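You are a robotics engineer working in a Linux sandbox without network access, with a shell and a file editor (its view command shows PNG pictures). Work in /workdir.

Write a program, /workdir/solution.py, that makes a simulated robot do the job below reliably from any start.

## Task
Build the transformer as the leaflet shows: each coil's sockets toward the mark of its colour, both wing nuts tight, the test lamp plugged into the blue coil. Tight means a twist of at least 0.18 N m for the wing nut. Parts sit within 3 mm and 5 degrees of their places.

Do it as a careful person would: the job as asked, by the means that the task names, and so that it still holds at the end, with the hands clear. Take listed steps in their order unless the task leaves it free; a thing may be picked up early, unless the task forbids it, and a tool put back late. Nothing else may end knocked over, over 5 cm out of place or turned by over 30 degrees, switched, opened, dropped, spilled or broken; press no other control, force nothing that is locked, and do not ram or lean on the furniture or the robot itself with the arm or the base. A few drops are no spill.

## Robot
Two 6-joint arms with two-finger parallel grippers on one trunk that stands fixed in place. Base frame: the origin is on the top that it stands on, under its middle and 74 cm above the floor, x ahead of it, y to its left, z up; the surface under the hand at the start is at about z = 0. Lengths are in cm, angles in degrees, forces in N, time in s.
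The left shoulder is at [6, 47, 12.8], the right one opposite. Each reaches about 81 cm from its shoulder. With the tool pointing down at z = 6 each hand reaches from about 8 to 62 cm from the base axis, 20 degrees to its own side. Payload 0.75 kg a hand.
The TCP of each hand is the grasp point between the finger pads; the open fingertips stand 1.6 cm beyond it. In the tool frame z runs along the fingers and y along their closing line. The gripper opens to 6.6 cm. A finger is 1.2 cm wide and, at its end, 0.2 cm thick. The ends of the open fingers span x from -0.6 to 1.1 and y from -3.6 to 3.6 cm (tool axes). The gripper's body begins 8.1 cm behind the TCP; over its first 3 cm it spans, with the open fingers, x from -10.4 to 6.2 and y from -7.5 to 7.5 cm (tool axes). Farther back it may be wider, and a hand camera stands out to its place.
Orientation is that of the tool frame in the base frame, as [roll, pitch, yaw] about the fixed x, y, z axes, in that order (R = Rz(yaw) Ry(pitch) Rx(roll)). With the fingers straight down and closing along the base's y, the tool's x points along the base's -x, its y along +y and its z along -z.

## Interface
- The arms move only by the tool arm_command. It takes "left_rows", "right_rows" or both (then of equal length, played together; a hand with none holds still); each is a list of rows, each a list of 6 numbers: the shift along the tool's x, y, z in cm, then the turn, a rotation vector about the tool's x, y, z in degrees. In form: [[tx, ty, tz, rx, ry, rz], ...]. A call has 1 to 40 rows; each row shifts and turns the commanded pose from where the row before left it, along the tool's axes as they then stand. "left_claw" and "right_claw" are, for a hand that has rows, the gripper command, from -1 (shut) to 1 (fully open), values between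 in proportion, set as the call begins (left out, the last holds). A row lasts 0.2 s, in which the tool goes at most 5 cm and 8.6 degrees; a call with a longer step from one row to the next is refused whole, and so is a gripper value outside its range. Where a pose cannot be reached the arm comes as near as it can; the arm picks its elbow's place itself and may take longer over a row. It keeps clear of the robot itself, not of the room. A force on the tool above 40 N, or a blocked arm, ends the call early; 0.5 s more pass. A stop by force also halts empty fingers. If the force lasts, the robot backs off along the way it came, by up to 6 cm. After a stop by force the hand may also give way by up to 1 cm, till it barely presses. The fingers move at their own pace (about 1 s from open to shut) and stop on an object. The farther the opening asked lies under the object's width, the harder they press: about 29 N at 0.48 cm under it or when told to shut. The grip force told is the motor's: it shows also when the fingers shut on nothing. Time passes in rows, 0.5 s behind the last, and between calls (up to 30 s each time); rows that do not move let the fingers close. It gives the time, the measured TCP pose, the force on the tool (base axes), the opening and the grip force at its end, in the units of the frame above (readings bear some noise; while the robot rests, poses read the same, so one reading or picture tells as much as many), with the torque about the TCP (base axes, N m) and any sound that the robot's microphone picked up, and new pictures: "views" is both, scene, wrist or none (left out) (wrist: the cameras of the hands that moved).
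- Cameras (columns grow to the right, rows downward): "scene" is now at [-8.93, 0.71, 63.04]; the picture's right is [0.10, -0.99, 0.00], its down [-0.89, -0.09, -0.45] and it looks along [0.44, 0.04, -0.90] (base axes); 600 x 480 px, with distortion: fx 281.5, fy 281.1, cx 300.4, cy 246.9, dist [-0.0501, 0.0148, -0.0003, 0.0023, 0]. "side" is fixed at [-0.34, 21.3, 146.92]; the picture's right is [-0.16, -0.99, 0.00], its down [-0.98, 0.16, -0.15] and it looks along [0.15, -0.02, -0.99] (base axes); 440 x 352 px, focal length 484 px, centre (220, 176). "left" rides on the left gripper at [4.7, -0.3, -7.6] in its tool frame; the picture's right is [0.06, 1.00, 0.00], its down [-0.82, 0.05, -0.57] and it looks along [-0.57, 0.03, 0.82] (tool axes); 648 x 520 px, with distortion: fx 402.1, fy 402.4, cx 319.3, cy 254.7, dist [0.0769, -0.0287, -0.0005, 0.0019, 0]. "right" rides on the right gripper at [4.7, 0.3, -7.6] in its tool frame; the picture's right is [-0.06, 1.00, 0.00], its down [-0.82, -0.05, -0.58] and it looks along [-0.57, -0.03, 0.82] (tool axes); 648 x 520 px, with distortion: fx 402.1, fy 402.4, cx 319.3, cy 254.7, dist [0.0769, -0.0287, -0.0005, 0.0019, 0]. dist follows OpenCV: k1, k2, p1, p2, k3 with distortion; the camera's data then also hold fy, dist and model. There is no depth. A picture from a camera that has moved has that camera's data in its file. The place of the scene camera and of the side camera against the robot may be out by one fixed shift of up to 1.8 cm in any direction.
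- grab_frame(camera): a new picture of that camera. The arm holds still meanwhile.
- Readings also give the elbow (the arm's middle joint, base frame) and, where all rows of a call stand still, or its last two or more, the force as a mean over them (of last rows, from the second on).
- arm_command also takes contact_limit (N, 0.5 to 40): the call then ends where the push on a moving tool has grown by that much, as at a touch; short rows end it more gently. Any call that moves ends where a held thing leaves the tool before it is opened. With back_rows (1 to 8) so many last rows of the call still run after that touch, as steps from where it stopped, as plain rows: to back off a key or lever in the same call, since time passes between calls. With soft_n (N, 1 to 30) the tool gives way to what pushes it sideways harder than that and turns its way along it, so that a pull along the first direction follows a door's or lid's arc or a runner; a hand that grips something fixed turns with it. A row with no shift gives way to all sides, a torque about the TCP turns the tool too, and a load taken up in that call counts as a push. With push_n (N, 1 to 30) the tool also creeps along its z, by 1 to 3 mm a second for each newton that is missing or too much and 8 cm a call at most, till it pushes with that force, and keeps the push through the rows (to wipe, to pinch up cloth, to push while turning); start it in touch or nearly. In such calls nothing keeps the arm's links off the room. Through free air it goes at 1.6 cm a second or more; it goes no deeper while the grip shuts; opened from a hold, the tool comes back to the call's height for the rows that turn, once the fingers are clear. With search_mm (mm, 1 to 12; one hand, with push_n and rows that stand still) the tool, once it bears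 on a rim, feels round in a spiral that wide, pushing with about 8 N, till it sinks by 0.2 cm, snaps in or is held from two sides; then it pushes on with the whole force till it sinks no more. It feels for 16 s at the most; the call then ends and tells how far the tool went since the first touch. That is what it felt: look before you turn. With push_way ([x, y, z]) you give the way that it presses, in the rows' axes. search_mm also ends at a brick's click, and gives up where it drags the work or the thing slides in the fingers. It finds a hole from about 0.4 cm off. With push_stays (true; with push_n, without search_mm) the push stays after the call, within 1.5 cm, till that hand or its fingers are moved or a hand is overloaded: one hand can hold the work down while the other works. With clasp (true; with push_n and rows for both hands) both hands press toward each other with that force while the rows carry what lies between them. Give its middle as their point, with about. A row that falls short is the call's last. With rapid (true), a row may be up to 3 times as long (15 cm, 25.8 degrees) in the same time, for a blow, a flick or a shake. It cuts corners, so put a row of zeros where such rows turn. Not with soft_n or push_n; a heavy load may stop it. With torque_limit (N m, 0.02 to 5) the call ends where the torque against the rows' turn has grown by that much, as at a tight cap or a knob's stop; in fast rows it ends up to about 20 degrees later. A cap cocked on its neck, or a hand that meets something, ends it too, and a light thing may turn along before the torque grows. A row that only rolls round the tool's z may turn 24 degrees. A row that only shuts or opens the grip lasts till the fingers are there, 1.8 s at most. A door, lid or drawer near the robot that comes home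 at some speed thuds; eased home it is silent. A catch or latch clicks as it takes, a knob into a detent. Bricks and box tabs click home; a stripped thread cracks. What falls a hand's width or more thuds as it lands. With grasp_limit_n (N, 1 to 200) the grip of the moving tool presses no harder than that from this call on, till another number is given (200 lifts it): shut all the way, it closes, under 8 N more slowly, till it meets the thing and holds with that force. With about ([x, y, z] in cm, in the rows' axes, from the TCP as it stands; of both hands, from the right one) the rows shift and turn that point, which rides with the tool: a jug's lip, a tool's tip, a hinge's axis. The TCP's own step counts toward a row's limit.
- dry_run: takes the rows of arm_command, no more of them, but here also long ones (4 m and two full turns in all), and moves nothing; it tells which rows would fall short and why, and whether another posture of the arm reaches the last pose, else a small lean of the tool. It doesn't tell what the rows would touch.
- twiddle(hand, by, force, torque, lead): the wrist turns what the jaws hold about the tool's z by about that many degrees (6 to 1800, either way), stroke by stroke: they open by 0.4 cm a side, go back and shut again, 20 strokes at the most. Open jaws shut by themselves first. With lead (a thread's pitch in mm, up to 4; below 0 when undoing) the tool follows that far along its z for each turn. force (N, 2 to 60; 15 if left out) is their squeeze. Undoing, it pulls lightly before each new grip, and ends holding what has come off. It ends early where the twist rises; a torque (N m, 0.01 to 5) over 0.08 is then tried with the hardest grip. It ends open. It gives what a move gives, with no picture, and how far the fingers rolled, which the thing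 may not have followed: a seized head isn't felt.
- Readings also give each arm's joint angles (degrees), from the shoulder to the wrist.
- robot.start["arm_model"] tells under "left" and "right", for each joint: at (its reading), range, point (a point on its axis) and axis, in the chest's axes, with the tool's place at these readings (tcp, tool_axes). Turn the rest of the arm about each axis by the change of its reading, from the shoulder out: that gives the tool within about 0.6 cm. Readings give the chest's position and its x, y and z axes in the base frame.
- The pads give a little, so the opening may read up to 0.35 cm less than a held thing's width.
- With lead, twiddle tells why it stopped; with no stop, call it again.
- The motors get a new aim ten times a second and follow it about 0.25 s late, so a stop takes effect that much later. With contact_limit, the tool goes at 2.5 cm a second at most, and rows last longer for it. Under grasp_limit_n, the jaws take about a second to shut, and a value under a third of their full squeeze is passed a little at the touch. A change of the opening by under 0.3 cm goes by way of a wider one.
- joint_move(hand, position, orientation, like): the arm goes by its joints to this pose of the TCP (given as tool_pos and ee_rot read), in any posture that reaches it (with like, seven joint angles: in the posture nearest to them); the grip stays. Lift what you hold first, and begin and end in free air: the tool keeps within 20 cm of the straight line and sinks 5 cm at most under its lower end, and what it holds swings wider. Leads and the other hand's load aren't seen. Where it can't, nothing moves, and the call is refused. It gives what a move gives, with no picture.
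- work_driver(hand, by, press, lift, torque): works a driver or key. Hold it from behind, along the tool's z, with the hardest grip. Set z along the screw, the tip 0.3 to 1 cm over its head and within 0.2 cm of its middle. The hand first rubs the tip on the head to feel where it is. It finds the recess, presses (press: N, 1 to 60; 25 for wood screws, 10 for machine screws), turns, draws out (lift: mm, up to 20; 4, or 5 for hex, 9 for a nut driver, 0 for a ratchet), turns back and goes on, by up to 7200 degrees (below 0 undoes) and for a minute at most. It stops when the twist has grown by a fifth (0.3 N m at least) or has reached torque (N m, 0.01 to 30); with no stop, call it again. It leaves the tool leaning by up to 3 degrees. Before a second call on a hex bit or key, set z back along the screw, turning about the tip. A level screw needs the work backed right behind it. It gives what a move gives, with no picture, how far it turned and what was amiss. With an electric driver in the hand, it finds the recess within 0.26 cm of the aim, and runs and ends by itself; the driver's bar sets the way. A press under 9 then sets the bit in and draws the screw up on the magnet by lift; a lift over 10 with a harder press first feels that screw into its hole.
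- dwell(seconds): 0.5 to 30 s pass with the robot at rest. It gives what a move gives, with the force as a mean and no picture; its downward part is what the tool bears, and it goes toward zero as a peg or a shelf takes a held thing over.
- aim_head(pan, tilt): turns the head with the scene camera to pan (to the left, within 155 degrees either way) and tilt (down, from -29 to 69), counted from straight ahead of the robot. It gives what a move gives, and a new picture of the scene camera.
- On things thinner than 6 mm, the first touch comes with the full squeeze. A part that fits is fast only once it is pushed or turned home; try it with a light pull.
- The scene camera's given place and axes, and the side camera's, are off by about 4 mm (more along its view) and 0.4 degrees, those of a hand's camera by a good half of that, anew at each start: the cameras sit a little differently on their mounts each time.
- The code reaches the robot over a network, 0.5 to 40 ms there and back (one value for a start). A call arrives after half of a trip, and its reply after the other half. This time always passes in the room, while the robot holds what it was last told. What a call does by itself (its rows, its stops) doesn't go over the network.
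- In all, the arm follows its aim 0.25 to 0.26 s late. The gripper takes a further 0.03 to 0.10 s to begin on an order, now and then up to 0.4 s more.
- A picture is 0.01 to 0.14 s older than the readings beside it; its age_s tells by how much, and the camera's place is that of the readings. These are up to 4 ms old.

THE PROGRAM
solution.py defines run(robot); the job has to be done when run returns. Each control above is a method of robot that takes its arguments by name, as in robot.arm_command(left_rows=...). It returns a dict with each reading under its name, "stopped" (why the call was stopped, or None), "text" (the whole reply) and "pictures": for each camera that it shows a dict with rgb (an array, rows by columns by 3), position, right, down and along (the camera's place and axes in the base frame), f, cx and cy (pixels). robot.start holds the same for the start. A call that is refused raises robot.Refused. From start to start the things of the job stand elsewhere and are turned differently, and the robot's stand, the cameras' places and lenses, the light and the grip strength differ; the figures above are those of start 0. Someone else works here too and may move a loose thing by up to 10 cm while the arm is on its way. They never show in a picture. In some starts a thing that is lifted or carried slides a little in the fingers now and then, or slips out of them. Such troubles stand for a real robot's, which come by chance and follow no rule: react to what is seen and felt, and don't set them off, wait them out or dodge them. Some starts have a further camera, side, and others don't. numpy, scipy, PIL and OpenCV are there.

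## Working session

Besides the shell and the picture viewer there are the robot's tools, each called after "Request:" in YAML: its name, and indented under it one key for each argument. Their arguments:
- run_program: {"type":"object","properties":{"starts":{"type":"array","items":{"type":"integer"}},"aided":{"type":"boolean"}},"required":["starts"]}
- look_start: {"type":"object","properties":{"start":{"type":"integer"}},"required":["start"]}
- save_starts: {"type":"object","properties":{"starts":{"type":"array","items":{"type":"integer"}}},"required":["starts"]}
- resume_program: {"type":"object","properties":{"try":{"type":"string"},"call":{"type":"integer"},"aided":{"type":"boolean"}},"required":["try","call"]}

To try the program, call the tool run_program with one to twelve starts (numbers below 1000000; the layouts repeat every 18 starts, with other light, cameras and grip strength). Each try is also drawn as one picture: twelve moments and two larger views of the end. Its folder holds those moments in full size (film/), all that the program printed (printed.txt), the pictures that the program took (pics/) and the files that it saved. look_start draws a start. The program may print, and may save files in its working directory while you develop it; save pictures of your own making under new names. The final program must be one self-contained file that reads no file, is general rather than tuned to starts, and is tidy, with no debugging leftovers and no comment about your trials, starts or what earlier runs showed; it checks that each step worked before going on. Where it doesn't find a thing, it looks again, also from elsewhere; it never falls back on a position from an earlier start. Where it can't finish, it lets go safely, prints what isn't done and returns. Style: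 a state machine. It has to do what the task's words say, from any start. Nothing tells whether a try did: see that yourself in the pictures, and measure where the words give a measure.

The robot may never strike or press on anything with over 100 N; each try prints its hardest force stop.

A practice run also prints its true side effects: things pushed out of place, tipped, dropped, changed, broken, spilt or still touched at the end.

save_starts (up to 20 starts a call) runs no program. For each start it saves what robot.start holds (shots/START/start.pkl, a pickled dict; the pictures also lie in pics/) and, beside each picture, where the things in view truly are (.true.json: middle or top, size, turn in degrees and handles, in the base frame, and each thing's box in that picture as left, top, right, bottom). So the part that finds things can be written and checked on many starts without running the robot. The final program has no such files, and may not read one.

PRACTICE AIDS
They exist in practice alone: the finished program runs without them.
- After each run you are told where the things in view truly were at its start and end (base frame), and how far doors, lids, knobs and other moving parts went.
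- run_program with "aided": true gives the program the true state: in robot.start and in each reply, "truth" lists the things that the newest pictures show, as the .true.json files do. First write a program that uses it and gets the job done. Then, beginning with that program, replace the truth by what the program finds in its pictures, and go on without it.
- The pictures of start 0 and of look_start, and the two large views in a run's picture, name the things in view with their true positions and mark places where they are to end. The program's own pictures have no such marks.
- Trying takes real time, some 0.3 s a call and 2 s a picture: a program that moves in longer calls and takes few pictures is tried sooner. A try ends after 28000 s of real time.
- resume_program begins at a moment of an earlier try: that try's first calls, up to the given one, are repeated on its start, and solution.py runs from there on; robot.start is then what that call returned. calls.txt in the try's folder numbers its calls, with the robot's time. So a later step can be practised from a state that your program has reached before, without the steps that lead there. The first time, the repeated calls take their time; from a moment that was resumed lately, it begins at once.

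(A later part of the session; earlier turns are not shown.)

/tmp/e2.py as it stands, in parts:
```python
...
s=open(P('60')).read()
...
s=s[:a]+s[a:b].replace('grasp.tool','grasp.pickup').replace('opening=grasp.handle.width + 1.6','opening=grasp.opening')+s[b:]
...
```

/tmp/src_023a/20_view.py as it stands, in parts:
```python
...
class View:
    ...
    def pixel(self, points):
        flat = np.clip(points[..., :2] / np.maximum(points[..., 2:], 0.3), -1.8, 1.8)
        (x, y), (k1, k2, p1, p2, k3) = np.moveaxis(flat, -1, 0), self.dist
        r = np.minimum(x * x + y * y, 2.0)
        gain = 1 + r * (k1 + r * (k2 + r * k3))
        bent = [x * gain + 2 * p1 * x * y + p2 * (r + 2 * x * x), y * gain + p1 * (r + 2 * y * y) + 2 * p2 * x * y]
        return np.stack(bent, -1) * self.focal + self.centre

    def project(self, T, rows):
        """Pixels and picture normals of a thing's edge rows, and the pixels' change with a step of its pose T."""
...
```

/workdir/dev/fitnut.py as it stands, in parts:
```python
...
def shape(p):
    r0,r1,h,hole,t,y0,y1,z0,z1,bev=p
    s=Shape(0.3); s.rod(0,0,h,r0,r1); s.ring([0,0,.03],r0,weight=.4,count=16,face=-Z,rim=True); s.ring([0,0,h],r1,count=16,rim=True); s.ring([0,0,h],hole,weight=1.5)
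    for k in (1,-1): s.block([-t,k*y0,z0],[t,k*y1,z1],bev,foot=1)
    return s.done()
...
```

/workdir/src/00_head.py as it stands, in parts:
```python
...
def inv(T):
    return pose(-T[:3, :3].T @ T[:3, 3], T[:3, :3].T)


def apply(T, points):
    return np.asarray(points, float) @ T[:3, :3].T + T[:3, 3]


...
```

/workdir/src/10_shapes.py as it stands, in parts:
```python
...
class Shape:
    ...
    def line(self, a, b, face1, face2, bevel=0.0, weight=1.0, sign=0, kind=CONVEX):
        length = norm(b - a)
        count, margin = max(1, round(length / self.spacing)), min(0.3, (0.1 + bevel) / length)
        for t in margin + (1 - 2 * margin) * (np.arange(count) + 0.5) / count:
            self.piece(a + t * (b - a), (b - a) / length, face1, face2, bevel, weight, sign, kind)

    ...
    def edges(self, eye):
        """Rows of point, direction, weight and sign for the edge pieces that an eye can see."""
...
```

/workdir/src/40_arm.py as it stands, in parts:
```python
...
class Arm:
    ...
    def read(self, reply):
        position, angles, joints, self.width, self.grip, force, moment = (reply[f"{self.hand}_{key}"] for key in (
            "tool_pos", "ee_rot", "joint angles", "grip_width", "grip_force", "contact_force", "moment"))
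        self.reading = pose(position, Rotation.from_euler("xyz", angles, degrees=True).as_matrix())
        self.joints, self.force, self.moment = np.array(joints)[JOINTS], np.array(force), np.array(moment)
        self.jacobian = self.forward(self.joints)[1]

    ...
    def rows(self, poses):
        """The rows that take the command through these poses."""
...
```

```bash
cd /workdir; cat src/60_hand.py
```

```text
# ------------------------------------------------------------------------------------------ handling

SEATED = 0.2
BUMP, FIRST_TWIST, SNAG, TIGHT = 16, 0.14, 0.2, 0.42
REGRIP_OPENING = 4.8
FEELS = 0.12 * np.array([[0, 0], [0, 0], [1, 0], [-1, 0], [0, 1], [0, -1], [2, 0], [-2, 0]])


def entered(name):
    """The level over its seat at which a part has gone in; nuts and lamp are then still to be fastened."""
    return 0.85 if name in NUTS else 0.6 if name == "lamp" else SEATED


class Handler:
    """Picks things up, sets them in, screws them on and lets go of them."""

    def __init__(self, rig):
        self.rig, self.arms, self.belief, self.planner = rig, rig.arms, rig.belief, Planner(rig)

    def travel(self, hand, goal, opening=None):
        opening = None if hand in self.belief.holder.values() else opening
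        width = max(self.arms[hand].width, opening or 0)
        self.rig.go(hand, *self.planner.route(hand, goal, width), opening=opening)

    def rise(self, hand, height):
        tool = self.belief[hand]
        self.rig.go(hand, raised(tool, min(height, 2.5)), self.planner.in_reach(hand, raised(tool, height)), stride=1.2)

    def glance(self, hand, name, shift, turn):
        """Looks at a thing that may have shifted and turned by so much. Tells whether it is seen."""
        self.belief.loosen(name, spread(shift, turn))
        return seen(name, self.belief.observe(self.rig.picture(hand), [name]))

    def sight(self, hand, name, shift, turn):
        if not self.glance(hand, name, shift, turn):
            raise Lost(name, "isn't where it was")

    def approach(self, name, grasp):
        """Brings the open fingers round a thing."""
        rig, belief, hand = self.rig, self.belief, grasp.hand
        self.travel(hand, self.planner.in_reach(hand, raised(belief[name] @ grasp.pickup, 5)), FULL_OPENING)
        self.sight(hand, name, [0.3, 0.3, 0.02], [0.1, 0.1, 3])
        rig.go(hand, raised(belief[name] @ grasp.pickup, 2.7), stride=1.2, opening=grasp.opening)
        self.sight(hand, name, [0.1, 0.1, 0.01], [0.1, 0.1, 1])
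        rig.go(hand, raised(belief[name] @ grasp.pickup, 0.5), stride=0.5, contact_limit=BUMP)
        self.glance(hand, name, [0.1, 0.1, 0.01], [0.1, 0.1, 1])

    def take(self, name, grasp, tolerance=0.13):
        """Shuts the fingers on a thing, which lines it up with them."""
        belief, hand, handle = self.belief, grasp.hand, grasp.handle
        goal = belief[name] @ grasp.pickup
        self.rig.settle(hand, goal, goal[:3, 3], spread([0.7, 0.7, 1], 0.04), tolerance)
        self.rig.grip(hand, 0)
        self.rig.heard = ""
        if not self.gripped(grasp):
            raise Lost(name, "wasn't caught by the fingers")
        belief.attach(name, hand)
        slant = norm(gap(grasp.pickup, grasp.tool)[3:])
        belief.loosen(name, spread([0.08, 0.4, 0.05 + slant / 80], [4 + slant, 1, 6]))
        held, change = belief.entry(name)
        axis, offset = held[:3, :3] @ handle.axis, held[:3, :3] @ handle.centre
        swing = np.degrees(np.cross(axis, np.sign(axis[1]) * Y))
        belief.tell((lever(offset) @ change)[[1, 3, 5]], [-held[1, 3] - offset[1], swing[0], swing[2]],
                    [0.04, 0.7, 0.7])

    def gripped(self, grasp):
        return -0.4 < self.arms[grasp.hand].width - grasp.handle.width < 0.15

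    def check_hold(self, name, grasp, shift=0.03, turn=0.4):
        """Looks how a thing sits in the fingers. Tells whether the picture shows the work well, too."""
        view = self.rig.picture(grasp.hand)
        fits = self.belief.follow(view, name, shift, turn)
        DEBUG("held", {k: np.round(v, 2) for k, v in fits.items()})
        fit, weight = pooled(self.belief.observe(view), self.belief.work())
        if not (seen(name, fits) and self.gripped(grasp)):
            raise Trouble(f"the {name} has slipped")
        return fit > FOUND + 0.05 and weight > 40

    def check_from_afar(self, name, grasp):
        """Looks at the work and a held thing with the other two cameras."""
        shown = False
        for camera in ("scene", OTHER[grasp.hand]):
            view = self.rig.picture(camera)
            shown |= seen("stand", self.belief.observe(view))
            DEBUG("before", self.belief.relative(name, grasp.seat.base), self.belief.doubt(name, grasp.seat.base)[:3])
            fits = self.belief.absorb(view, [name], 3)
            DEBUG("afar", np.round(pooled(fits, [name]), 2), self.belief.relative(name, grasp.seat.base), self.belief.doubt(name, grasp.seat.base)[:3])
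        if not shown:
            raise Lost("stand", "isn't where it was")

    def level(self, name, seat):
        return self.belief[name][2, 3] - self.planner.goal(seat)[2, 3]

    def aim(self, name, seat, height):
        """For a held thing at a height over a seat: the tool's pose, the point that counts, the errors' weights."""
        place, swing = raised(self.planner.goal(seat), height), 0.015 * SHAPES[name].radius
        return place @ inv(self.belief.value[name]), place[:3, 3], spread([1, 1, 0.35], [max(swing, 0.04), 0.04, swing])

    def lower(self, name, seat, to, stride, pushes):
        """Lowers a held thing step by step, pushing a little harder where it sticks. Tells whether it got there."""
        stalls = 0
        while (before := self.level(name, seat)) > to and stalls < pushes and "snap" not in self.rig.heard:
            height = max(before - stride, to - 0.2) - 0.4 * stalls
            self.rig.step(self.belief.holder[name], *self.aim(name, seat, height), free=False)
            stalls = stalls + 1 if before - self.level(name, seat) < 0.08 else 0
            DEBUG("level", inv(self.planner.goal(seat)) @ self.belief[name])
        return before <= to

    def put_down(self, name, grasp):
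        """Stands a held thing on the board."""
        hand, seat = grasp.hand, grasp.seat
        self.travel(hand, self.planner.in_reach(hand, self.aim(name, seat, 2.5)[0]))
        self.belief.follow(view := self.rig.picture(hand), name, 0.08, 1.5)
        self.belief.observe(view)
        self.rig.go(hand, self.aim(name, seat, 0.8)[0], stride=0.7)
        self.lower(name, seat, -0.15, 0.5, 1)

    def set_in(self, name, grasp):
        """Brings a held thing over its seat and lowers it, feeling whether it goes in."""
        rig, hand, seat = self.rig, grasp.hand, grasp.seat
        self.travel(hand, self.planner.in_reach(hand, self.aim(name, seat, seat.entry + 2)[0]))
        if not self.check_hold(name, grasp, 0.08, 1.5):
            self.check_from_afar(name, grasp)
        axes, height = rot(Z, yaw_of(self.belief.relative(hand, seat.base) @ pose(R=DOWN)))[:, :2], seat.entry
        for feel in FEELS:
            tried = seat._replace(place=shifted(seat.place, axes @ feel))
            rig.go(hand, self.aim(name, tried, height + 0.6)[0], stride=0.7)
            rig.settle(hand, *self.aim(name, tried, height + 0.3), 0.1, 4)
            self.check_hold(name, grasp)
            rig.settle(hand, *self.aim(name, tried, height + 0.25), 0.05)
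            DEBUG("hover", inv(self.planner.goal(seat)) @ self.belief[name], self.belief.doubt(name, seat.base))
            if self.lower(name, tried, seat.entry - 0.35, 0.35, 2):
                self.lower(name, seat, 0.03, 0.6, 1 if name in NUTS else 2)
            self.belief.jostled(seat.base)
            self.check_hold(name, grasp, 0.05, 1)
            DEBUG("end", inv(self.planner.goal(seat)) @ self.belief[name])
            if self.level(name, seat) < entered(name):
                return
            self.check_from_afar(name, grasp)
            height = max(self.level(name, seat), seat.entry)
        raise Trouble(f"the {name} doesn't go in")

    def push_home(self, name, grasp):
        """Pushes a plug in until it snaps or goes no deeper."""
        self.lower(name, grasp.seat, -1, 0.3, 5)
        self.belief.jostled(grasp.seat.base)
        self.check_hold(name, grasp, 0.05, 1)
        if "snap" not in self.rig.heard and self.level(name, grasp.seat) > SEATED:
            raise Trouble(f"the {name} doesn't go home")

    def square_up(self, name, grasp, seat):
        """Steers the part that a held plug sits in square onto its own seat, from which the push may have turned it."""
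        part, square = grasp.seat.base, Seat(seat.base, seat.place @ grasp.seat.place, 0)
        for _ in range(3):
            DEBUG("square", inv(self.planner.goal(seat)) @ self.belief[part], inv(self.planner.goal(square)) @ self.belief[name])
            if abs(yaw_of(inv(self.planner.goal(seat)) @ self.belief[part])) < 2:
                break
            self.rig.settle(grasp.hand, *self.aim(name, square, self.level(name, square)), 0.06, 2)
            self.belief.jostled(part)
            self.check_hold(name, grasp, 0.05, 1)

    def let_go(self, name, grasp):
        """Opens the fingers and draws them off."""
        self.rig.ease(grasp.hand)
        self.belief.detach(name)
        self.rig.grip(grasp.hand, min(grasp.handle.width + 0.7, FULL_OPENING))
        self.rise(grasp.hand, 5.5)
        self.rig.grip(grasp.hand, FULL_OPENING)

    def sight_on_stud(self, name, grasp):
        """Looks at a nut on its stud, which may have turned any way."""
        belief, view = self.belief, self.rig.picture(grasp.hand)
        level = np.clip(self.level(name, grasp.seat), 0, entered(name))
        belief.cov = belief.cov + belief.sway(0.02, 0.2)
        belief.observe(view, [name])
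        guesses = [("stand", raised(seat.place, level), spread([0.05, 0.05, 0.12], [0.7, 0.7, 6]))
                   for seat in variants(name, grasp.seat, 12)]
        if not belief.discover([view], name, guesses):
            raise Lost(name, "isn't on its stud")
        DEBUG("nut", belief.relative(name, "stand"), belief.relative(grasp.hand, name))

    def stroke(self, name, grasp):
        """Gives a held nut up to half a turn. Tells whether it met resistance."""
        try:
            self.rig.roll(grasp.hand, min(180, self.arms[grasp.hand].roll_left()), 12, torque_limit=FIRST_TWIST)
        except Stopped:
            return True
        return False

    def regrip(self, name, grasp, degrees):
        """Lets go of a nut on its stud, turns the hand by so much and takes the nut anew."""
        rig, belief, hand = self.rig, self.belief, grasp.hand
        rig.ease(hand)
        belief.detach(name)
        rig.grip(hand, REGRIP_OPENING)
        over_bar = belief[hand][2, 3] - FINGERTIPS - self.planner.goal(grasp.seat)[2, 3]
        if over_bar < 0.3:
            rig.settle(hand, raised(belief[hand], 0.55 - over_bar), belief[hand][:3, 3], spread(1, 0.04), 0.15)
        rig.roll(hand, degrees, 23, torque_limit=SNAG)
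        self.sight_on_stud(name, grasp)
        miss = gap(belief[name] @ grasp.pickup, belief[hand])
        if norm(miss[:2]) > 0.8:
            raise Trouble(f"the hand has strayed from the {name}")
        if abs(miss[5]) > 90:
            belief.value[name] = belief.value[name] @ turned(180)
        self.take(name, grasp, 0.2)

    def tighten(self, name, grasp):
        """Takes a nut by its hub, where the fingers can't slip past its wings, and twists it tight."""
        arm, across = self.arms[grasp.hand], turned(90) @ grasp.tool
        hub = grasp._replace(handle=HUB, tool=across, pickup=across)
        self.regrip(name, hub, -90 if arm.roll_left() < 200 else 90)
        if self.level(name, grasp.seat) > SEATED:
            raise Trouble(f"the {name} binds before it is down")
        while arm.twist() < TIGHT:
            if arm.roll_left() < 5 or not self.gripped(hub):
                raise Trouble(f"the {name} doesn't come tight")
            self.rig.roll(grasp.hand, 5, 5, pause=2)
```

```bash
cd /workdir; cat src/70_job.py
```

```text
# ----------------------------------------------------------------------------------------------- job

ORDER = ("core", "red coil", "blue coil", "yoke", "clamp bar", *NUTS, "lamp")
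FASTENED = (*NUTS, "lamp")
WORK_AREA = np.array([[10, -35], [55, 35]])
HEAD_AIMS = [(0, 58), (20, 52), (-20, 52), (0, 66), (0, 45)]
ASIDE = np.array([30, 32, 26])
LOOKOUTS = [(-1.5, 27, 23), (-11, 25, 22), (9, 25, 22), (-2, 16, 24), (-11, 14, 22), (7, 14, 22), (-2, 36, 24)]
WAITING = (-1.5, 35, 23)
FALL_RANGE, CLOSE_RANGE = 12, 7
ROUND_ABOUT = [np.zeros(2)] + [radius * rot(Z, angle)[:2, 0] for radius in (10, 19) for angle in range(0, 360, 60)]
MOST_TROUBLES, MOST_PICKS, MOST_STROKES = 10, 12, 24


class Job:
    """The state machine. Each state is a method that gives the next state."""

    def __init__(self, robot):
        self.rig = Rig(robot)
        self.handler = Handler(self.rig)
        self.robot, self.belief, self.planner = robot, self.rig.belief, self.handler.planner
        self.name, self.grasp, self.red_side, self.located = ORDER[0], None, None, False
        self.built, self.studs, self.lost_at, self.misses = {}, {}, {}, 0
        self.picks, self.troubles = collections.Counter(), collections.Counter()

    def run(self, state):
        while state:
            try:
                DEBUG(self.hook(state))
                state = state()
            except (Trouble, self.robot.Refused) as trouble:
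                print(f"Trouble at the {self.name}: {trouble}.")
                if isinstance(trouble, Lost) and trouble.name == "stand":
                    self.located = False
                elif isinstance(trouble, Lost):
                    self.belief.note_ghost(trouble.name)
                    self.drop(trouble.name)
                self.troubles[self.name] += 1
                state = self.recover if self.troubles[self.name] <= MOST_TROUBLES else self.give_up

    # Helpers

    def drop(self, name):
        """Gives up what was known of a thing's place."""
        self.belief.forget(name)
        self.built.pop(name, None)
        self.lost_at.setdefault(name, self.belief[name][:2, 3])

    def seat(self, name):
        """Where a part belongs."""
        if name == "core":
            return Seat("stand", pose(), 2.0)
        if name.endswith("coil"):
            upon = turned(180 * round(yaw_of(self.belief.relative("core", "stand")) / 180))
            return Seat("core", upon @ pose([0, LIMB * self.red_side * (1 if name == "red coil" else -1), 2]), 4.6)
        if name == "yoke":
            return Seat("core", pose(CORE_HEIGHT * Z), 0.6)
        if name == "clamp bar":
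            return Seat("stand", pose(BAR_LEVEL * Z), STUD_TOP - BAR_LEVEL)
        if name == "lamp":
            return Seat("blue coil", pose(SOCKETS), PIN_LENGTH)
        level = BAR_LEVEL + BAR_THICKNESS
        return Seat("stand", pose([0, POST * self.studs[name], level]), STUD_TOP - level)

    def offset(self, name):
        return inv(self.planner.goal(self.seat(name))) @ self.belief[name]

    def in_place(self, name):
        """Whether a part sits in its seat, though it may still have to be fastened."""
        T = self.offset(name)
        yaw = 0 if name in NUTS else wrap(yaw_of(T), 180 if SHAPES[name].symmetric else 360)
        return norm(T[:2, 3]) < 0.3 and abs(T[2, 3]) < entered(name) + 0.1 and max(tilt_of(T), abs(yaw)) < 5

    def share_studs(self):
        """Gives each nut the stud on its side."""
        sides = [self.belief.relative(name, "stand")[1, 3] if name in self.belief.known else 0 for name in NUTS]
        self.studs = dict(zip(NUTS, (1, -1) if sides[0] > sides[1] else (-1, 1)))

    def station(self, hand, place):
        """Takes a hand over its end of the board, looking along it."""
        board, side = self.belief["board"], self.rig.arms[hand].side
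        yaw = wrap(yaw_of(board), 180)
        goal = hand_pose(board[:3, 3] + rot(Z, yaw) @ (np.array(place) * [1, side, 1]), yaw - 90 * side)
        if norm(gap(goal, self.belief[hand]) * spread(1, 0.1)) > 2:
            self.handler.travel(hand, self.planner.in_reach(hand, goal), FULL_OPENING)

    def guesses(self, name):
        """The ways in which a part that has been handled may sit in its seat."""
        if not self.picks[name] or self.seat(name).base not in self.belief.known:
            return []
        return [(seat.base, raised(seat.place, level), spread([0.05, 0.05, 0.15], [1, 1, 5]))
                for seat in variants(name, self.seat(name), 12) for level in ((0.1, 0.45) if name in NUTS else (0,))]

    def area(self, name, margin):
        """The corners of the ground that a thing covers."""
        points = apply(self.belief[name], SHAPES[name].frame)[:, :2]
        return np.array([points.min(0) - margin, points.max(0) + margin])

    def laid_out(self, name):
        """The ways in which a part stands on the board or on its fixture, each with the area where it may."""
        heights = [-SHAPES[FIXTURES[name]].lo[2]] if name in FIXTURES else []
        return [(pose((self.belief["board"][2, 3] + height) * Z), self.area("board", 2))
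                for height in heights + [0] * (name != "lamp")]

    def fallen(self, name, point, reach):
        """The ways in which a part may have come to lie near a point, each with the area where it may."""
        belief, near = self.belief, point + np.array([[-reach], [reach]])
        grounds = [(self.planner.ground(np.r_[point, 0]), np.clip(near, *self.area("board", 8))),
                   (belief["stand"][2, 3], np.clip(near, *self.area("stand", 0)))]
        for other in self.built if SHAPES[name].radius > 3 else ():
            grounds.append((belief[other][2, 3] + SHAPES[other].hi[2], np.clip(near, *self.area(other, 1))))
        rests = [(raised(T, level), area) for T in attitudes(name) for level, area in grounds]
        if (fixture := FIXTURES.get(name)) in belief.known:
            rests.insert(0, (pose(belief[fixture][2, 3] * Z), np.clip(near, *self.area(fixture, 2))))
        return rests

    def read_marks(self, views):
        """Which of the stand's marks is the red one."""
        lead = 0
        for view, side in itertools.product(views, (1, -1)):
            points = MARK * [1, side, 1] + np.outer(np.linspace(-2.2, 2.2, 9), Y)
            points = apply(inv(self.belief.camera(view)[0]) @ self.belief["stand"], points)
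            for pixel in view.pixel(points[view.shows(points)]):
                lead += side * (view.colour(pixel[None], [RED], 2) - view.colour(pixel[None], [BLUE], 2))
        return np.sign(lead) if abs(lead) > 3 else None

    def look_over(self, lookout):
        """Takes pictures of the board from both ends and from the head, and drops what they don't show."""
        for hand in HANDS:
            self.station(hand, lookout)
        views, support = [self.rig.picture(camera) for camera in (*HANDS, "scene")], collections.Counter()
        for view in views[::-1]:
            for name, (fit, weight) in self.belief.observe(view).items():
                support[name] += (fit - FOUND + 0.1) * weight / SHAPES[name].weight
        DEBUG("support", {k: round(float(v), 2) for k, v in support.items()}, self.hook(views))
        if support["stand"] < 0:
            raise Lost("stand", "isn't where it was")
        for name in PARTS:
            if support[name] < -0.1:
                self.drop(name)
        return views

    def look_for(self, name, views):
        """Gives the evidence for a part. One that lies raised and untouched also shows where its fixture is."""
        belief, rests, astray = self.belief, self.laid_out(name), name == self.name and name in self.lost_at
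        if astray:
            rests += self.fallen(name, self.lost_at[name], FALL_RANGE * (1 + self.misses % 2))
        evidence = belief.discover(views, name, self.guesses(name), rests, astray)
        if evidence and name in FIXTURES and not self.picks[name] and belief.relative(name, "board")[2, 3] > 0.5:
            belief.mount(FIXTURES[name], name, pose(), spread([0.1, 0.1, 0.02], [0.1, 0.1, 1.5]))
        return evidence

    def look_closely(self, point):
        """Looks for the next part round a point, from near by. Tells whether it is found."""
        belief, name = self.belief, self.name
        hand, T = self.planner.viewpoint(point, 17 + 1.5 * SHAPES[name].radius)
        self.station(OTHER[hand], WAITING)
        self.handler.travel(hand, T, FULL_OPENING)
        belief.forget(name)
        belief.observe(view := self.rig.picture(hand))
        DEBUG("closely", point, self.hook([view]))
        rests = self.fallen(name, point[:2], CLOSE_RANGE)
        return belief.discover([view], name, self.guesses(name), rests, may_lean=True)

    def free_hand(self):
        """Opens the working hand and draws it off."""
        if self.name in self.belief.holder:
            self.drop(self.name)
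        if self.grasp and self.belief[self.grasp.hand][2, 3] < WAITING[2] - 3:
            hand = self.grasp.hand
            self.rig.ease(hand)
            self.rig.grip(hand, np.clip(self.grasp.handle.width + 1, self.rig.arms[hand].width, FULL_OPENING))
            self.handler.rise(hand, 5)

    def carries(self):
        """Whether the working hand holds a part that isn't in its seat."""
        return self.name in self.belief.holder and self.handler.gripped(self.grasp) and not self.in_place(self.name)

    def back_off(self):
        """Lifts a held part clear of its seat."""
        seat = self.grasp.seat
        if norm(gap(self.belief[self.name], self.planner.goal(seat))[:2]) < 1:
            self.handler.rise(self.grasp.hand, 1.5 + max(seat.entry - self.handler.level(self.name, seat), 0))

    def divert(self):
        """Sends a held part to a place near by instead of its seat."""
        self.back_off()
        self.grasp = self.grasp._replace(seat=self.planner.nearest_spot(self.name, self.grasp))

    def fastening(self):
        """The state that fastens the held part in the place that it is taken to, if it needs one."""
        if screwed(self.name, self.grasp.seat):
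            return self.screw
        return self.plug if plugged(self.grasp.seat) else None

    # States

    def locate(self):
        """Finds the stand and the board with the head's camera."""
        belief = self.belief
        for hand, arm in self.rig.arms.items():
            self.handler.travel(hand, hand_pose(ASIDE * [1, arm.side, 1], -45 * arm.side), FULL_OPENING)
        for pan, tilt in HEAD_AIMS:
            self.rig.call("aim_head", pan=pan, tilt=tilt)
            belief.loosen("scene", spread(0.2, 0.3))
            views = [self.rig.picture("scene")]
            if not belief.discover(views, "stand", (), [(pose(PLATE_TOP * Z), WORK_AREA)]):
                continue
            for name, place in self.built.items():
                belief.mount(name, "stand", place, spread(0.03, 0.2))
            rests = [(pose(BOARD_TOP * Z), self.area("stand", 2))]
            if "board" in belief.known or belief.discover(views, "board", (), rests):
                self.located = True
                return self.survey
        raise Trouble("the stand and its board aren't to be seen")

    def survey(self):
        """Looks for the parts, each time from another place while the next one isn't found."""
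        views = self.look_over(LOOKOUTS[self.misses % len(LOOKOUTS)])
        self.red_side = self.red_side or self.read_marks(views)
        evidence = {name: self.look_for(name, views) for name in PARTS if name not in self.belief.known}
        doubtful = self.name in self.lost_at and evidence.get(self.name, CERTAIN) < CERTAIN
        return self.examine if doubtful else self.resume

    def examine(self):
        """Looks closely where a part that has gone astray seems to be, then round where it was lost."""
        belief, name = self.belief, self.name
        if name in belief.known:
            if self.look_closely(apply(belief[name], SHAPES[name].middle)):
                return self.resume
            belief.note_ghost(name)
        point = np.clip(self.lost_at[name] + ROUND_ABOUT[self.misses], *self.area("board", 3))
        self.look_closely(np.r_[point, PLATE_TOP])
        return self.resume

    def resume(self):
        """Goes on with the job if the marks and the next part have been found, or else with the search."""
        if self.red_side and self.name in self.belief.known:
            return self.carry if self.belief.holder else self.choose
        self.misses += 1
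        if self.misses < len(ROUND_ABOUT):
            return self.survey
        print(f"The {self.name if self.red_side else 'red mark'} isn't to be seen.")
        return self.give_up

    def choose(self):
        """Takes the leaflet's first step that isn't done, and plans its grasp."""
        todo = [name for name in ORDER if name not in self.built]
        if not todo:
            return self.inspect
        name = self.name = todo[0]
        if name not in self.belief.known:
            return self.survey
        if name in NUTS and not self.studs:
            self.share_studs()
        if self.in_place(name) and name not in FASTENED:
            return self.confirm
        if self.picks[name] == MOST_PICKS:
            return self.give_up
        self.grasp = self.planner.next_grasp(name, self.seat(name))
        DEBUG("grasp", self.grasp.hand, self.grasp.pickup, self.grasp.opening, self.grasp.seat.base, self.grasp.seat.place)
        return self.pick

    def pick(self):
        name, grasp = self.name, self.grasp
        self.station(OTHER[grasp.hand], WAITING)
        self.handler.approach(name, grasp)
        self.picks[name] += 1
        self.handler.take(name, grasp)
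        self.lost_at.pop(name, None)
        self.misses = 0
        if self.in_place(name) and self.fastening():
            return self.fastening()
        self.handler.rise(grasp.hand, 2.5)
        self.handler.check_hold(name, grasp, 0.1, 2)
        return self.carry

    def carry(self):
        return self.put_down if self.grasp.seat.base == "board" else self.place

    def put_down(self):
        self.handler.put_down(self.name, self.grasp)
        return self.release

    def place(self):
        self.handler.set_in(self.name, self.grasp)
        return self.fastening() or self.release

    def release(self):
        self.handler.let_go(self.name, self.grasp)
        self.handler.sight(self.grasp.hand, self.name, 0.08, 1.5)
        DEBUG("released", self.offset(self.name))
        return self.choose

    def screw(self):
        for _ in range(MOST_STROKES):
            if self.handler.stroke(self.name, self.grasp):
                return self.tighten
            self.handler.regrip(self.name, self.grasp, -180)
        raise Trouble(f"the {self.name} doesn't run down")

    def tighten(self):
        self.handler.tighten(self.name, self.grasp)
        self.handler.let_go(self.name, self.grasp)
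        self.handler.sight_on_stud(self.name, self.grasp)
        return self.confirm

    def plug(self):
        self.handler.push_home(self.name, self.grasp)
        self.handler.square_up(self.name, self.grasp, self.seat(self.grasp.seat.base))
        self.handler.let_go(self.name, self.grasp)
        self.handler.sight(self.grasp.hand, self.name, 0.08, 1.5)
        return self.confirm if self.in_place(self.name) else self.choose

    def confirm(self):
        """Notes a part as built in, resting flat on its seat."""
        name, seat, T = self.name, self.seat(self.name), self.offset(self.name)
        flat, change = self.belief.between(self.belief.thing(seat.base), self.belief.thing(name))
        self.belief.loosen(name, spread([0, 0, 0.2], [2, 2, 0]))
        error = gap(seat.place @ turned(yaw_of(T)), flat)
        self.belief.tell(change[2:5], error[2:5], [0.02, 0.15, 0.15])
        self.built[name] = self.belief.relative(name, "stand")
        return self.choose

    def recover(self):
        """Gets the hands clear. A held part is left near by, unless the stand has to be found first."""
        if not self.carries():
            self.free_hand()
        elif self.located:
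            self.divert()
            return self.carry
        else:
            self.back_off()
        return self.survey if self.located else self.locate

    def inspect(self):
        """Looks the finished work over with the hands clear."""
        self.look_over(LOOKOUTS[0])
        return self.finish if len(self.built) == len(ORDER) else self.choose

    def finish(self):
        print("The transformer is built.")

    def give_up(self):
        with contextlib.suppress(Trouble, self.robot.Refused):
            if self.carries():
                self.divert()
                self.carry()()
        with contextlib.suppress(Trouble, self.robot.Refused):
            self.free_hand()
        print("Not done:", ", ".join(name for name in ORDER if name not in self.built))


def run(robot):
    job = Job(robot)
    job.run(job.locate)
```

```bash
cd /workdir; cat dev/mk.py; cat dev/ld.py; cat dev/ed.py; cat dev/p.sh dev/q.sh; ls dev; cat dev/fitnut.py; ls runs | tail -30
```

```text
#!/usr/bin/env python
"""mk.py tail [run call]: dev build (env X = extra code); mk.py final"""
import sys,glob,base64,os
src=''.join(open(f).read()+'\n\n' for f in sorted(glob.glob('/workdir/src/*.py'))).rstrip()+'\n'
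import re
src=re.sub(r'\n{4,}','\n\n\n',src)
if sys.argv[1]=='final': src=re.sub(r'(?m)^ *DEBUG\(.*\n','',src)
else:
    state=None
    if len(sys.argv)>2: state=base64.b64encode(open(glob.glob(f'/workdir/runs/{sys.argv[2]}*/s{int(sys.argv[3]):04d}.pkl')[0],'rb').read())
    src+=open('/workdir/dev/dbg.py').read()+open('/workdir/dev/harness.py').read()+open(f'/workdir/dev/{sys.argv[1]}.py').read()+f'\nSTATE={state!r}\n'+os.environ.get('X','')+'\n'
compile(src,'s','exec'); open('/workdir/solution.py','w').write(src); print(len(src.split('\n')),'lines')
import sys,time,pickle,glob; sys.path.insert(0,'/workdir/dev')
from mont import mont
exec(''.join(open(f).read() for f in sorted(glob.glob('/workdir/src/*.py'))+['/workdir/dev/dbg.py']))
np.set_printoptions(suppress=True,linewidth=220,precision=2)
def log(run): return pickle.load(open(glob.glob(f'/workdir/runs/{run}*/log.pkl')[0],'rb'))
def start(n): return pickle.load(open(f'/workdir/shots/{n}/start.pkl','rb'))

def state(run,n):
    d=pickle.load(open(glob.glob(f'/workdir/runs/{run}*/s{n:04d}.pkl')[0],'rb')); rig=Rig.__new__(Rig); rig.arms={}
    for h in HANDS: rig.arms[h]=Arm.__new__(Arm); rig.arms[h].__dict__.update(d['arms'][h])
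    rig.belief=Belief.__new__(Belief); rig.belief.__dict__.update(d['belief']); rig.belief.arms=rig.arms; rig.belief.__dict__.setdefault('ghosts',[]); rig.more=d['more']
    return rig
def views(run,n):
    out=[]
    for d in pickle.load(open(glob.glob(f'/workdir/runs/{run}*/v{n:04d}.pkl')[0],'rb')):
        v=View.__new__(View); v.__dict__.update(d); v.image=np.float32(v.image); out.append(v)
    return out
import json
def pictures(run):
    """call number -> picture dict"""
    d=glob.glob(f'/workdir/runs/{run}*')[0]; files=sorted(glob.glob(d+'/pics/*.png'),key=lambda f:int(f.split('/')[-1].split('_')[0]))
    calls=[e for e in log(run) if e[1] in ('grab_frame','aim_head')]; files=files[len(files)-len(calls):]
    assert len(files)==len(calls),(len(files),len(calls))
    return {e[0]:f for e,f in zip(calls,files) if e[1]=='grab_frame'}
def load_picture(f):
    j=json.load(open(f[:-4]+'.json')); j['rgb']=cv2.imread(f)[:,:,::-1]; return j
def replay(run,rig,first,last):
    """yields (n, view or None, entry) after feeding the readings"""
    P=pictures(run)
    for e in log(run):
        if first<e[0]<=last:
            for hand,arm in rig.arms.items() if e[1]!='grab_frame' else ():
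                before=arm.reading; arm.read(e[3]); rig.belief.moved(hand,gap(arm.reading,before))
            v=None
            if e[0] in P:
                c=e[2]['camera']; v=View(c,load_picture(P[e[0]]))
                if c in HANDS: v.cover_fingers(rig.belief.value[c,'mount'],rig.arms[c].width)
            yield e[0],v,e
import glob
def P(p): return glob.glob(f'/workdir/src/{p}*.py')[0]
def sub(p,old,new):
    p=P(p); s=open(p).read(); assert s.count(old)==1,(p,old,s.count(old)); open(p,'w').write(s.replace(old,new))
def between(p,a,b,new):
    p=P(p); s=open(p).read(); i=s.index(a); j=s.index(b,i) if b else len(s); open(p,'w').write(s[:i]+new+s[j:])
#!/bin/bash
d=$(ls -d /workdir/runs/${1:-*}* | tail -1); echo $d
cut -c1-${W:-200} $d/dev.txt | sed 's/arm_com //; s/ M\[[^]]*, \([^],]*\)\]/ Mz\1/; s/ w[0-9.]* g[0-9]* $//'
#!/bin/bash
# short log without moves
d=$(ls -d /workdir/runs/${1:-*}* | tail -1); echo $d
grep -v -E "arm_com|TRUE core stand|support|^ *level|held \{|widened|look scene|STATE.*(resume|carry)" $d/dev.txt | sed -E 's/(stand|lamp holder|core|red coil|blue coil) [0-9.]+\/[0-9]+ //g' | awk '$0!=p{print} {p=$0}' | cut -c1-${W:-170}
base.py
bench.py
cal.pkl
calfing.py
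calib.py
dbg.py
drop.py
e1.py
e2.py
e3.py
e4.py
e5.py
ed.py
fit0.py
fitlamp.py
fitlamp2.py
fitnut.py
geo.py
harness.py
job.py
kin0.py
ld.py
lg.py
mk.py
mont.py
p.sh
q.sh
shapes0.py
slides.py
view0.py
x1.py
x2.py
x3.py
x4.py
x5.py
x6.py
exec(open('/workdir/dev/ld.py').read())
DEBUG=lambda *a:0
import os,re
if not os.path.exists('/tmp/nutset.pkl'):
    S=[]
    def add(tag,n,v,b,name): S.append((tag,n,dict(v.__dict__,image=np.uint8(v.image),cache={}),inv(b.camera(v)[0])@b[name]))
    run='023_start6'; name='second nut'; T0=state(run,458).belief[name]
    for n0,ns in ((458,(461,463)),(471,(474,476)),(481,(484,486)),(491,(494,496)),(501,(504,506))):
        rig=state(run,n0); b=rig.belief
        for n,v,e in replay(run,rig,n0,ns[-1]):
            if n in ns:
                b.forget(name); b.observe(v); b.mount(name,None,T0,spread([.4,.4,.1],4)); f=b.absorb(v,[name],8); print(n,f)
                if f and f[name][0]>.45: add('side',n,v,b,name)
    for st in (0,6,9,10,11,19):
        run='019_start%d'%st; P=pictures(run)
        ns=sorted(int(f[-8:-4]) for f in glob.glob(f'/workdir/runs/{run}/s0*.pkl'))
        for n0,n1 in zip(ns,ns[1:]):
            rig=state(run,n0); b=rig.belief; s=rig.more['state']; name=rig.more['job']['name']
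            if name not in NUTS: continue
            h=rig.more['grasp'][0]
            if s=='pick':
                for n,v,e in replay(run,rig,n0,n1):
                    if v is not None:
                        b.loosen(name,spread([.3,.3,.02],[.1,.1,3]))
                        if seen(name,b.observe(v,[name])): add('board',n,v,b,name)
                        break
            if s in('screw','place') and n0 in P:
                v=View(h,load_picture(P[n0])); v.cover_fingers(b.value[h,'mount'],rig.arms[h].width); add('held',n0,v,b,name)
    pickle.dump(S,open('/tmp/nutset.pkl','wb'))
S=[]
for tag,n,vd,T in pickle.load(open('/tmp/nutset.pkl','rb')):
    v=View.__new__(View); v.__dict__.update(vd); v.image=np.float32(v.image); S.append([tag,n,v,T,T])
names='r0 r1 h hole t y0 y1 z0 z1 bev'.split()
p=np.array([.81,.65,1.19,.335,.15,.6,1.7,.35,2.02,.125])
def shape(p):
    r0,r1,h,hole,t,y0,y1,z0,z1,bev=p
    s=Shape(0.3); s.rod(0,0,h,r0,r1); s.ring([0,0,.03],r0,weight=.4,count=16,face=-Z,rim=True); s.ring([0,0,h],r1,count=16,rim=True); s.ring([0,0,h],hole,weight=1.5)
    for k in (1,-1): s.block([-t,k*y0,z0],[t,k*y1,z1],bev,foot=1)
    return s.done()
sig=np.array([.05]*6+[.01,.1,.05,.02]); p0=p.copy()
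for it,sg in enumerate((1,3,2,2,1.5,1.2,1,1,1,1,1,1)):
    sh=shape(p); H=np.diag(1/sig**2); g=(p0-p)/sig**2; keep=[]; fits=collections.defaultdict(list)
    alts=[shape(p+1e-4*e) for e in np.eye(len(p))]
    for item in S:
        tag,n,v,T,T0=item; eye=inv(T)[:3,3]; rows=sh.edges(eye); ok=v.shows(apply(T,rows[:,:3]))
        px,nr,sl=v.project(T,rows); off,tr,me=v.nearest_edges(px,nr,rows[:,7],sg); w=rows[:,6]*tr*ok/sg**2*(4 if tag=='side' else 1 if tag=='board' else .4)
        fits[tag].append((me*ok)@rows[:,6]/(ok@rows[:,6]))
        B=np.zeros((len(rows),len(p)))
        for k,a in enumerate(alts):
            r2=a.edges(eye)
            if r2.shape==rows.shape: B[:,k]=((v.project(T,r2)[0]-px)*nr).sum(1)/1e-4
        B[np.abs(B)>500]=0
        A=np.einsum('ni,nij->nj',nr,sl); P=np.diag(1/(spread(.3,4) if tag=='side' else spread(.08,.7))**2)
        Haa=A.T@(A*w[:,None])+P; ga=A.T@(w*off)+P@gap(T0,T); Hab=A.T@(B*w[:,None])
        K=np.linalg.inv(Haa); H+=B.T@(B*w[:,None])-Hab.T@K@Hab; g+=B.T@(w*off)-Hab.T@K@ga; keep.append((K,ga,Hab))
    d=np.linalg.solve(H,g); p=p+d
    for item,(K,ga,Hab) in zip(S,keep): item[3]=nudged(item[3],K@(ga-Hab@d))
    if it in (0,6,11): print({k:round(float(np.mean(v)),3) for k,v in fits.items()},dict(zip(names,np.round(p,3).tolist())))
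print(np.round(fits['side'],2))
for tag in fits: print(tag,np.mean([gap(inv(i[4])@i[3],np.eye(4)) for i in S if i[0]==tag],0),np.std([gap(inv(i[4])@i[3],np.eye(4)) for i in S if i[0]==tag],0))
018_start0
018_start1
018_start2
018_start4
018_start5
018_start6
018_start7
018_start8
019_start0
019_start10
019_start11
019_start19
019_start6
019_start9
020_start0
020_start1
020_start2
020_start4
020_start5
020_start6
020_start7
020_start8
021_start6
022_start0
022_start1
022_start2
022_start4
022_start5
022_start6
023_start6
```

```bash
cd /workdir; rm -f /tmp/nutset.pkl; OPENBLAS_NUM_THREADS=1 timeout 560 python dev/fitnut.py 2>&1 | tail -30; cat dev/dbg.py dev/harness.py dev/job.py
```

```text
461 {'second nut': (np.float64(0.6100747096579432), np.float64(49.199999999999996))}
463 {'second nut': (np.float64(0.4868256532300437), np.float64(62.699999999999996))}
474 {'second nut': (np.float64(0.5978304129955225), np.float64(69.19999999999999))}
476 {'second nut': (np.float64(0.556834775362394), np.float64(74.4))}
484 {'second nut': (np.float64(0.6001749142588554), np.float64(69.19999999999999))}
486 {'second nut': (np.float64(0.5678280067334815), np.float64(41.0))}
494 {'second nut': (np.float64(0.6099224514745155), np.float64(69.19999999999999))}
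496 {'second nut': (np.float64(0.549389603243141), np.float64(63.89999999999999))}
504 {'second nut': (np.float64(0.5782031831580532), np.float64(69.19999999999999))}
506 {}
{'side': 0.512, 'board': 0.779, 'held': 0.821} {'r0': 0.809, 'r1': 0.648, 'h': 1.206, 'hole': 0.327, 't': 0.16, 'y0': 0.611, 'y1': 1.692, 'z0': 0.367, 'z1': 2.067, 'bev': 0.19}
{'side': 0.636, 'board': 0.833, 'held': 0.802} {'r0': 0.815, 'r1': 0.642, 'h': 1.187, 'hole': 0.326, 't': 0.186, 'y0': 0.622, 'y1': 1.667, 'z0': 0.332, 'z1': 2.074, 'bev': 0.254}
{'side': 0.63, 'board': 0.855, 'held': 0.824} {'r0': 0.822, 'r1': 0.644, 'h': 1.177, 'hole': 0.327, 't': 0.195, 'y0': 0.626, 'y1': 1.663, 'z0': 0.328, 'z1': 2.081, 'bev': 0.264}
[0.47 0.49 0.69 0.65 0.7  0.69 0.68 0.61 0.7 ]
side [ 0.12  0.21 -0.16  1.33  1.65  2.8 ] [0.08 0.19 0.09 1.93 3.14 2.44]
board [-0.01 -0.   -0.01 -0.01 -0.03 -0.  ] [0.01 0.   0.02 0.16 0.21 0.17]
held [ 0.   -0.    0.01  0.04 -0.07  0.05] [0.01 0.   0.01 0.08 0.16 0.1 ]
def overlay(b,view,names=None,label=''):
    im=cv2.resize(np.ascontiguousarray(np.uint8(view.image)[:,:,::-1]),None,fx=2,fy=2,interpolation=cv2.INTER_CUBIC)
    names=list(b.known)+([view.camera] if view.camera in HANDS else []) if names is None else names
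    cam=b.camera(view)
    for n,rows in b.visible(view,names).items():
        px,nr,_=view.project(b.between(cam,b.thing(n))[0],rows)
        for p,q in zip(px,nr):
            t=q[::-1]*[1,-1]; a,c=(p+.25-t*1.2)*2*16,(p+.25+t*1.2)*2*16
            cv2.line(im,tuple(int(v) for v in a),tuple(int(v) for v in c),(0,255,255) if n in b.holder else (0,255,0),1,cv2.LINE_AA,4)
    if view.camera in HANDS: im=np.ascontiguousarray(im[::-1,::-1])
    cv2.putText(im,label,(5,30),0,.9,(255,0,255),2)
    return im
def DEBUG(*a): a[0] is None or print('    ',*[ps(v) if getattr(v,'shape',0)==(4,4) else v for v in a])
def ps(T): return '(%.2f %.2f %.2f | %.1f %.1f %.1f)'%(*T[:3,3],*Rotation.from_matrix(T[:3,:3]).as_euler('xyz',degrees=True))

# ---- dev harness
import pickle, base64, time as _time, builtins, traceback
np.set_printoptions(suppress=True, linewidth=220, precision=2)
_F = open('dev.txt', 'w')
def print(*a, **k):
    builtins.print(*a, file=_F, flush=True)
    if a and isinstance(a[0], str) and a[0].startswith(('Trouble', 'Not done', 'The trans')): builtins.print(*a)
class Spy:
    def __init__(s, robot, n=0):
        s.r, s.start, s.Refused, s.n, s.log, s.truth, s.rig = robot, robot.start, robot.Refused, n, [], robot.start.get('truth'), None
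    def __getattr__(s, k):
        def f(**a):
            try: r = getattr(s.r, k)(**a)
            finally: s.n += 1
            if r.get('truth'): s.truth = r['truth']
            s.log.append((s.n, k, a, {q: v for q, v in r.items() if q != 'pictures'}, {h: x.command for h, x in s.rig.arms.items()} if s.rig else None))
            if k not in ('grab_frame', 'aim_head', 'dry_run'):
                h = a.get('hand') or ('left' if 'left_rows' in a else 'right')
                extra = [l for l in r['text'].split('\n') if not l.startswith(('left_', 'right_', 'chest', 'head', 'time_s', 'left joints', 'right joints')) and l.strip()]
                print('  #%d %.0fs %s %s p%s F%s M%s w%.2f g%.0f %s' % (s.n, r['time_s'], k[:7], h[0], r[h + '_tool_pos'], r[h + '_contact_force'], r[h + '_moment'], r[h + '_grip_width'], r[h + '_grip_force'], extra or r['stopped'] or ''))
            return r
        return f
TRUE = {'iron core': 'core', 'iron yoke': 'yoke', 'test lamp': 'lamp', 'core stand': 'stand', 'red coil': 0, 'blue coil': 0, 'clamp bar': 0, 'wing nut': 0}
def truth(spy, *names):
    names = ['wing nut' if 'nut' in n else n for n in names]
    for t in spy.truth or []:
        if t['name'] in TRUE and (not names or (TRUE[t['name']] or t['name']) in names): print('   TRUE', t['name'], t['centre'], t['yaw'], t['tilt'], t['foot_top_z'])
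def watch(rig):
    spy = rig.robot; spy.rig = rig
    old = Belief.observe
    def observe(b, view, unsure=()):
        f = old(b, view, unsure)
        print('  #%d look %s' % (spy.n, view.camera), ' '.join('%s %.2f/%d' % (n, *v) for n, v in f.items()), *['| %s %s' % (n, ps(b.value[n])) for n in b.holder])
        if unsure and f.get(unsure[0], (0, 0))[0] < FOUND: truth(spy, *unsure)
        cv2.imwrite('o%04d%s.jpg' % (spy.n, view.camera[0]), overlay(b, view, label=str(spy.n)), [1, 80])
        return f
    Belief.observe = observe
def dump(rig, tag, **more):
    b = rig.belief
    pickle.dump(dict(n=rig.robot.n, arms={h: a.__dict__ for h, a in rig.arms.items()}, belief={k: v for k, v in b.__dict__.items() if k != 'arms'}, more=more), open('s%04d.pkl' % rig.robot.n, 'wb'))
    print('== STATE', rig.robot.n, tag)
def dumpviews(rig, views):
    pickle.dump([dict(v.__dict__, image=np.uint8(v.image), cache={}) for v in views], open('v%04d.pkl' % rig.robot.n, 'wb'))
def restore(robot):
    d = pickle.loads(base64.b64decode(STATE))
    rig = Rig.__new__(Rig); rig.robot = Spy(robot, d['n']); rig.arms = {}
    for h in HANDS:
        rig.arms[h] = Arm.__new__(Arm); rig.arms[h].__dict__.update(d['arms'][h])
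    rig.belief = Belief.__new__(Belief); rig.belief.__dict__.update(d['belief']); rig.belief.arms = rig.arms; rig.heard = ''; rig.belief.__dict__.setdefault('ghosts', [])
    return rig, d['more']
def run(robot):
    rig, more = restore(robot) if STATE else (Rig(Spy(robot)), None)
    watch(rig)
    try: main(rig, more)
    except Exception: print(traceback.format_exc()); raise
    finally:
        pickle.dump(rig.robot.log, open('log.pkl', 'wb')); print('cpu', _time.process_time())
VICTIMS = {}
SEED = 0
STOP = ()
def inject(rig, job):
    rng = np.random.default_rng([SEED, int(abs(rig.arms['left'].reading[:3, 3]).sum() * 1000)])
    victims = [n for n in ORDER if rng.random() < VICTIMS.get(n, 0)]; print('victims', victims)
    H = job.handler; travel, send, armed = H.travel, rig.send, []
    def my_travel(hand, goal, opening=None):
        if job.name in victims and rig.belief.holder.get(job.name) == hand:
            victims.remove(job.name); armed.append(1)
        return travel(hand, goal, opening)
    def my_send(hand, poses, pause=1, opening=None, **o):
        if not armed: return send(hand, poses, pause, opening, **o)
        armed.clear(); k = int(rng.uniform(0, 0.85) * len(poses)); w = rig.arms[hand].width
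        if k: send(hand, poses[:k], 0)
        print('DROP', job.name, ps(rig.belief[job.name]), k, len(poses))
        send(hand, poses[k:k + 1], 1, min(w + 1.2, 6.6)); send(hand, [], 4, 0)
        rig.arms[hand].command = rig.arms[hand].reading
        raise Stopped('injected drop')
    H.travel, rig.send = my_travel, my_send
def main(rig, more):
    global Rig
    R = Rig; Rig = lambda r: rig; job = Job(rig.robot); Rig = R
    def hook(state):
        if isinstance(state, list):
            if job.name in job.lost_at: truth(rig.robot, job.name)
            return dumpviews(rig, state) or ''
        d = {k: v for k, v in job.__dict__.items() if k not in ('rig', 'handler', 'robot', 'belief', 'planner', 'hook', 'grasp')}
        g = job.grasp and (job.grasp.hand, tuple(job.grasp.handle), job.grasp.tool, job.grasp.pickup, job.grasp.opening, tuple(job.grasp.seat))
        if state.__name__ in ('confirm', 'recover', 'place', 'put_down', 'screw', 'release', 'tighten', 'plug'): truth(rig.robot, job.name, 'stand')
        dump(rig, '%s %s' % (state.__name__, job.name), job=d, grasp=g, state=state.__name__)
        if state.__name__ in STOP: raise StopIteration
    job.hook = hook
    state = job.locate
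    if more:
        for k, v in more['job'].pop('mishaps', {}).items():
            if v and k == more['job']['name']: job.lost_at[k] = v[-1]; job.troubles[k] = 1
        rig.belief.ghosts = [g for g in rig.belief.ghosts if g[1].ndim == 2]
        job.__dict__.update(more['job']); g = more['grasp']; state = getattr(job, more['state'])
        job.grasp = g and (Grasp(g[0], Handle(*g[1]), *g[2:5], Seat(*g[5])) if len(g) > 4 else Grasp(g[0], Handle(*g[1], 0), g[2], g[2], min(g[1][2] + 1.6, 6.6), Seat(*g[3])))
    inject(rig, job)
    with contextlib.suppress(StopIteration): job.run(state)
```

```bash
cd /workdir; cat > /tmp/shownut.py <<'EOF'
exec(open('/workdir/dev/fitnut.py').read())
tiles=[]
old=shape(p0); new=shape(p)
for tag,n,v,T,T0 in [s for s in S if s[0]=='side'][:6]+[s for s in S if s[0]=='board'][:3]:
    c=v.pixel(apply(T,[0,0,1])); r=int(2.4*v.focal[0]/T[2,3]); k=300/(2*r)
    M=np.array([[k,0,150-k*c[0]],[0,k,150-k*c[1]]]); im=cv2.warpAffine(np.uint8(v.image)[:,:,::-1].copy(),M,(300,300),flags=cv2.INTER_CUBIC)
    im2=im.copy(); rows=new.edges(inv(T)[:3,3]); px,nr,_=v.project(T,rows)
    for a,q,w in zip(px,nr,rows[:,6]):
        a=M@[*a,1]; t=q[::-1]*[1,-1]*3
        if w>.2: cv2.line(im2,tuple(int(x) for x in a-t),tuple(int(x) for x in a+t),(0,255,0),1,cv2.LINE_AA)
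    tiles.append(np.hstack([im,im2]))
cv2.imwrite('/tmp/nut.png',np.vstack([np.hstack(tiles[i:i+3]) for i in (0,3,6)]))
EOF
OPENBLAS_NUM_THREADS=1 timeout 560 python /tmp/shownut.py 2>&1 | tail -3
```

```text
side [ 0.12  0.21 -0.16  1.33  1.65  2.8 ] [0.08 0.19 0.09 1.93 3.14 2.44]
board [-0.01 -0.   -0.01 -0.01 -0.03 -0.  ] [0.01 0.   0.02 0.16 0.21 0.17]
held [ 0.   -0.    0.01  0.04 -0.07  0.05] [0.01 0.   0.01 0.08 0.16 0.1 ]
```

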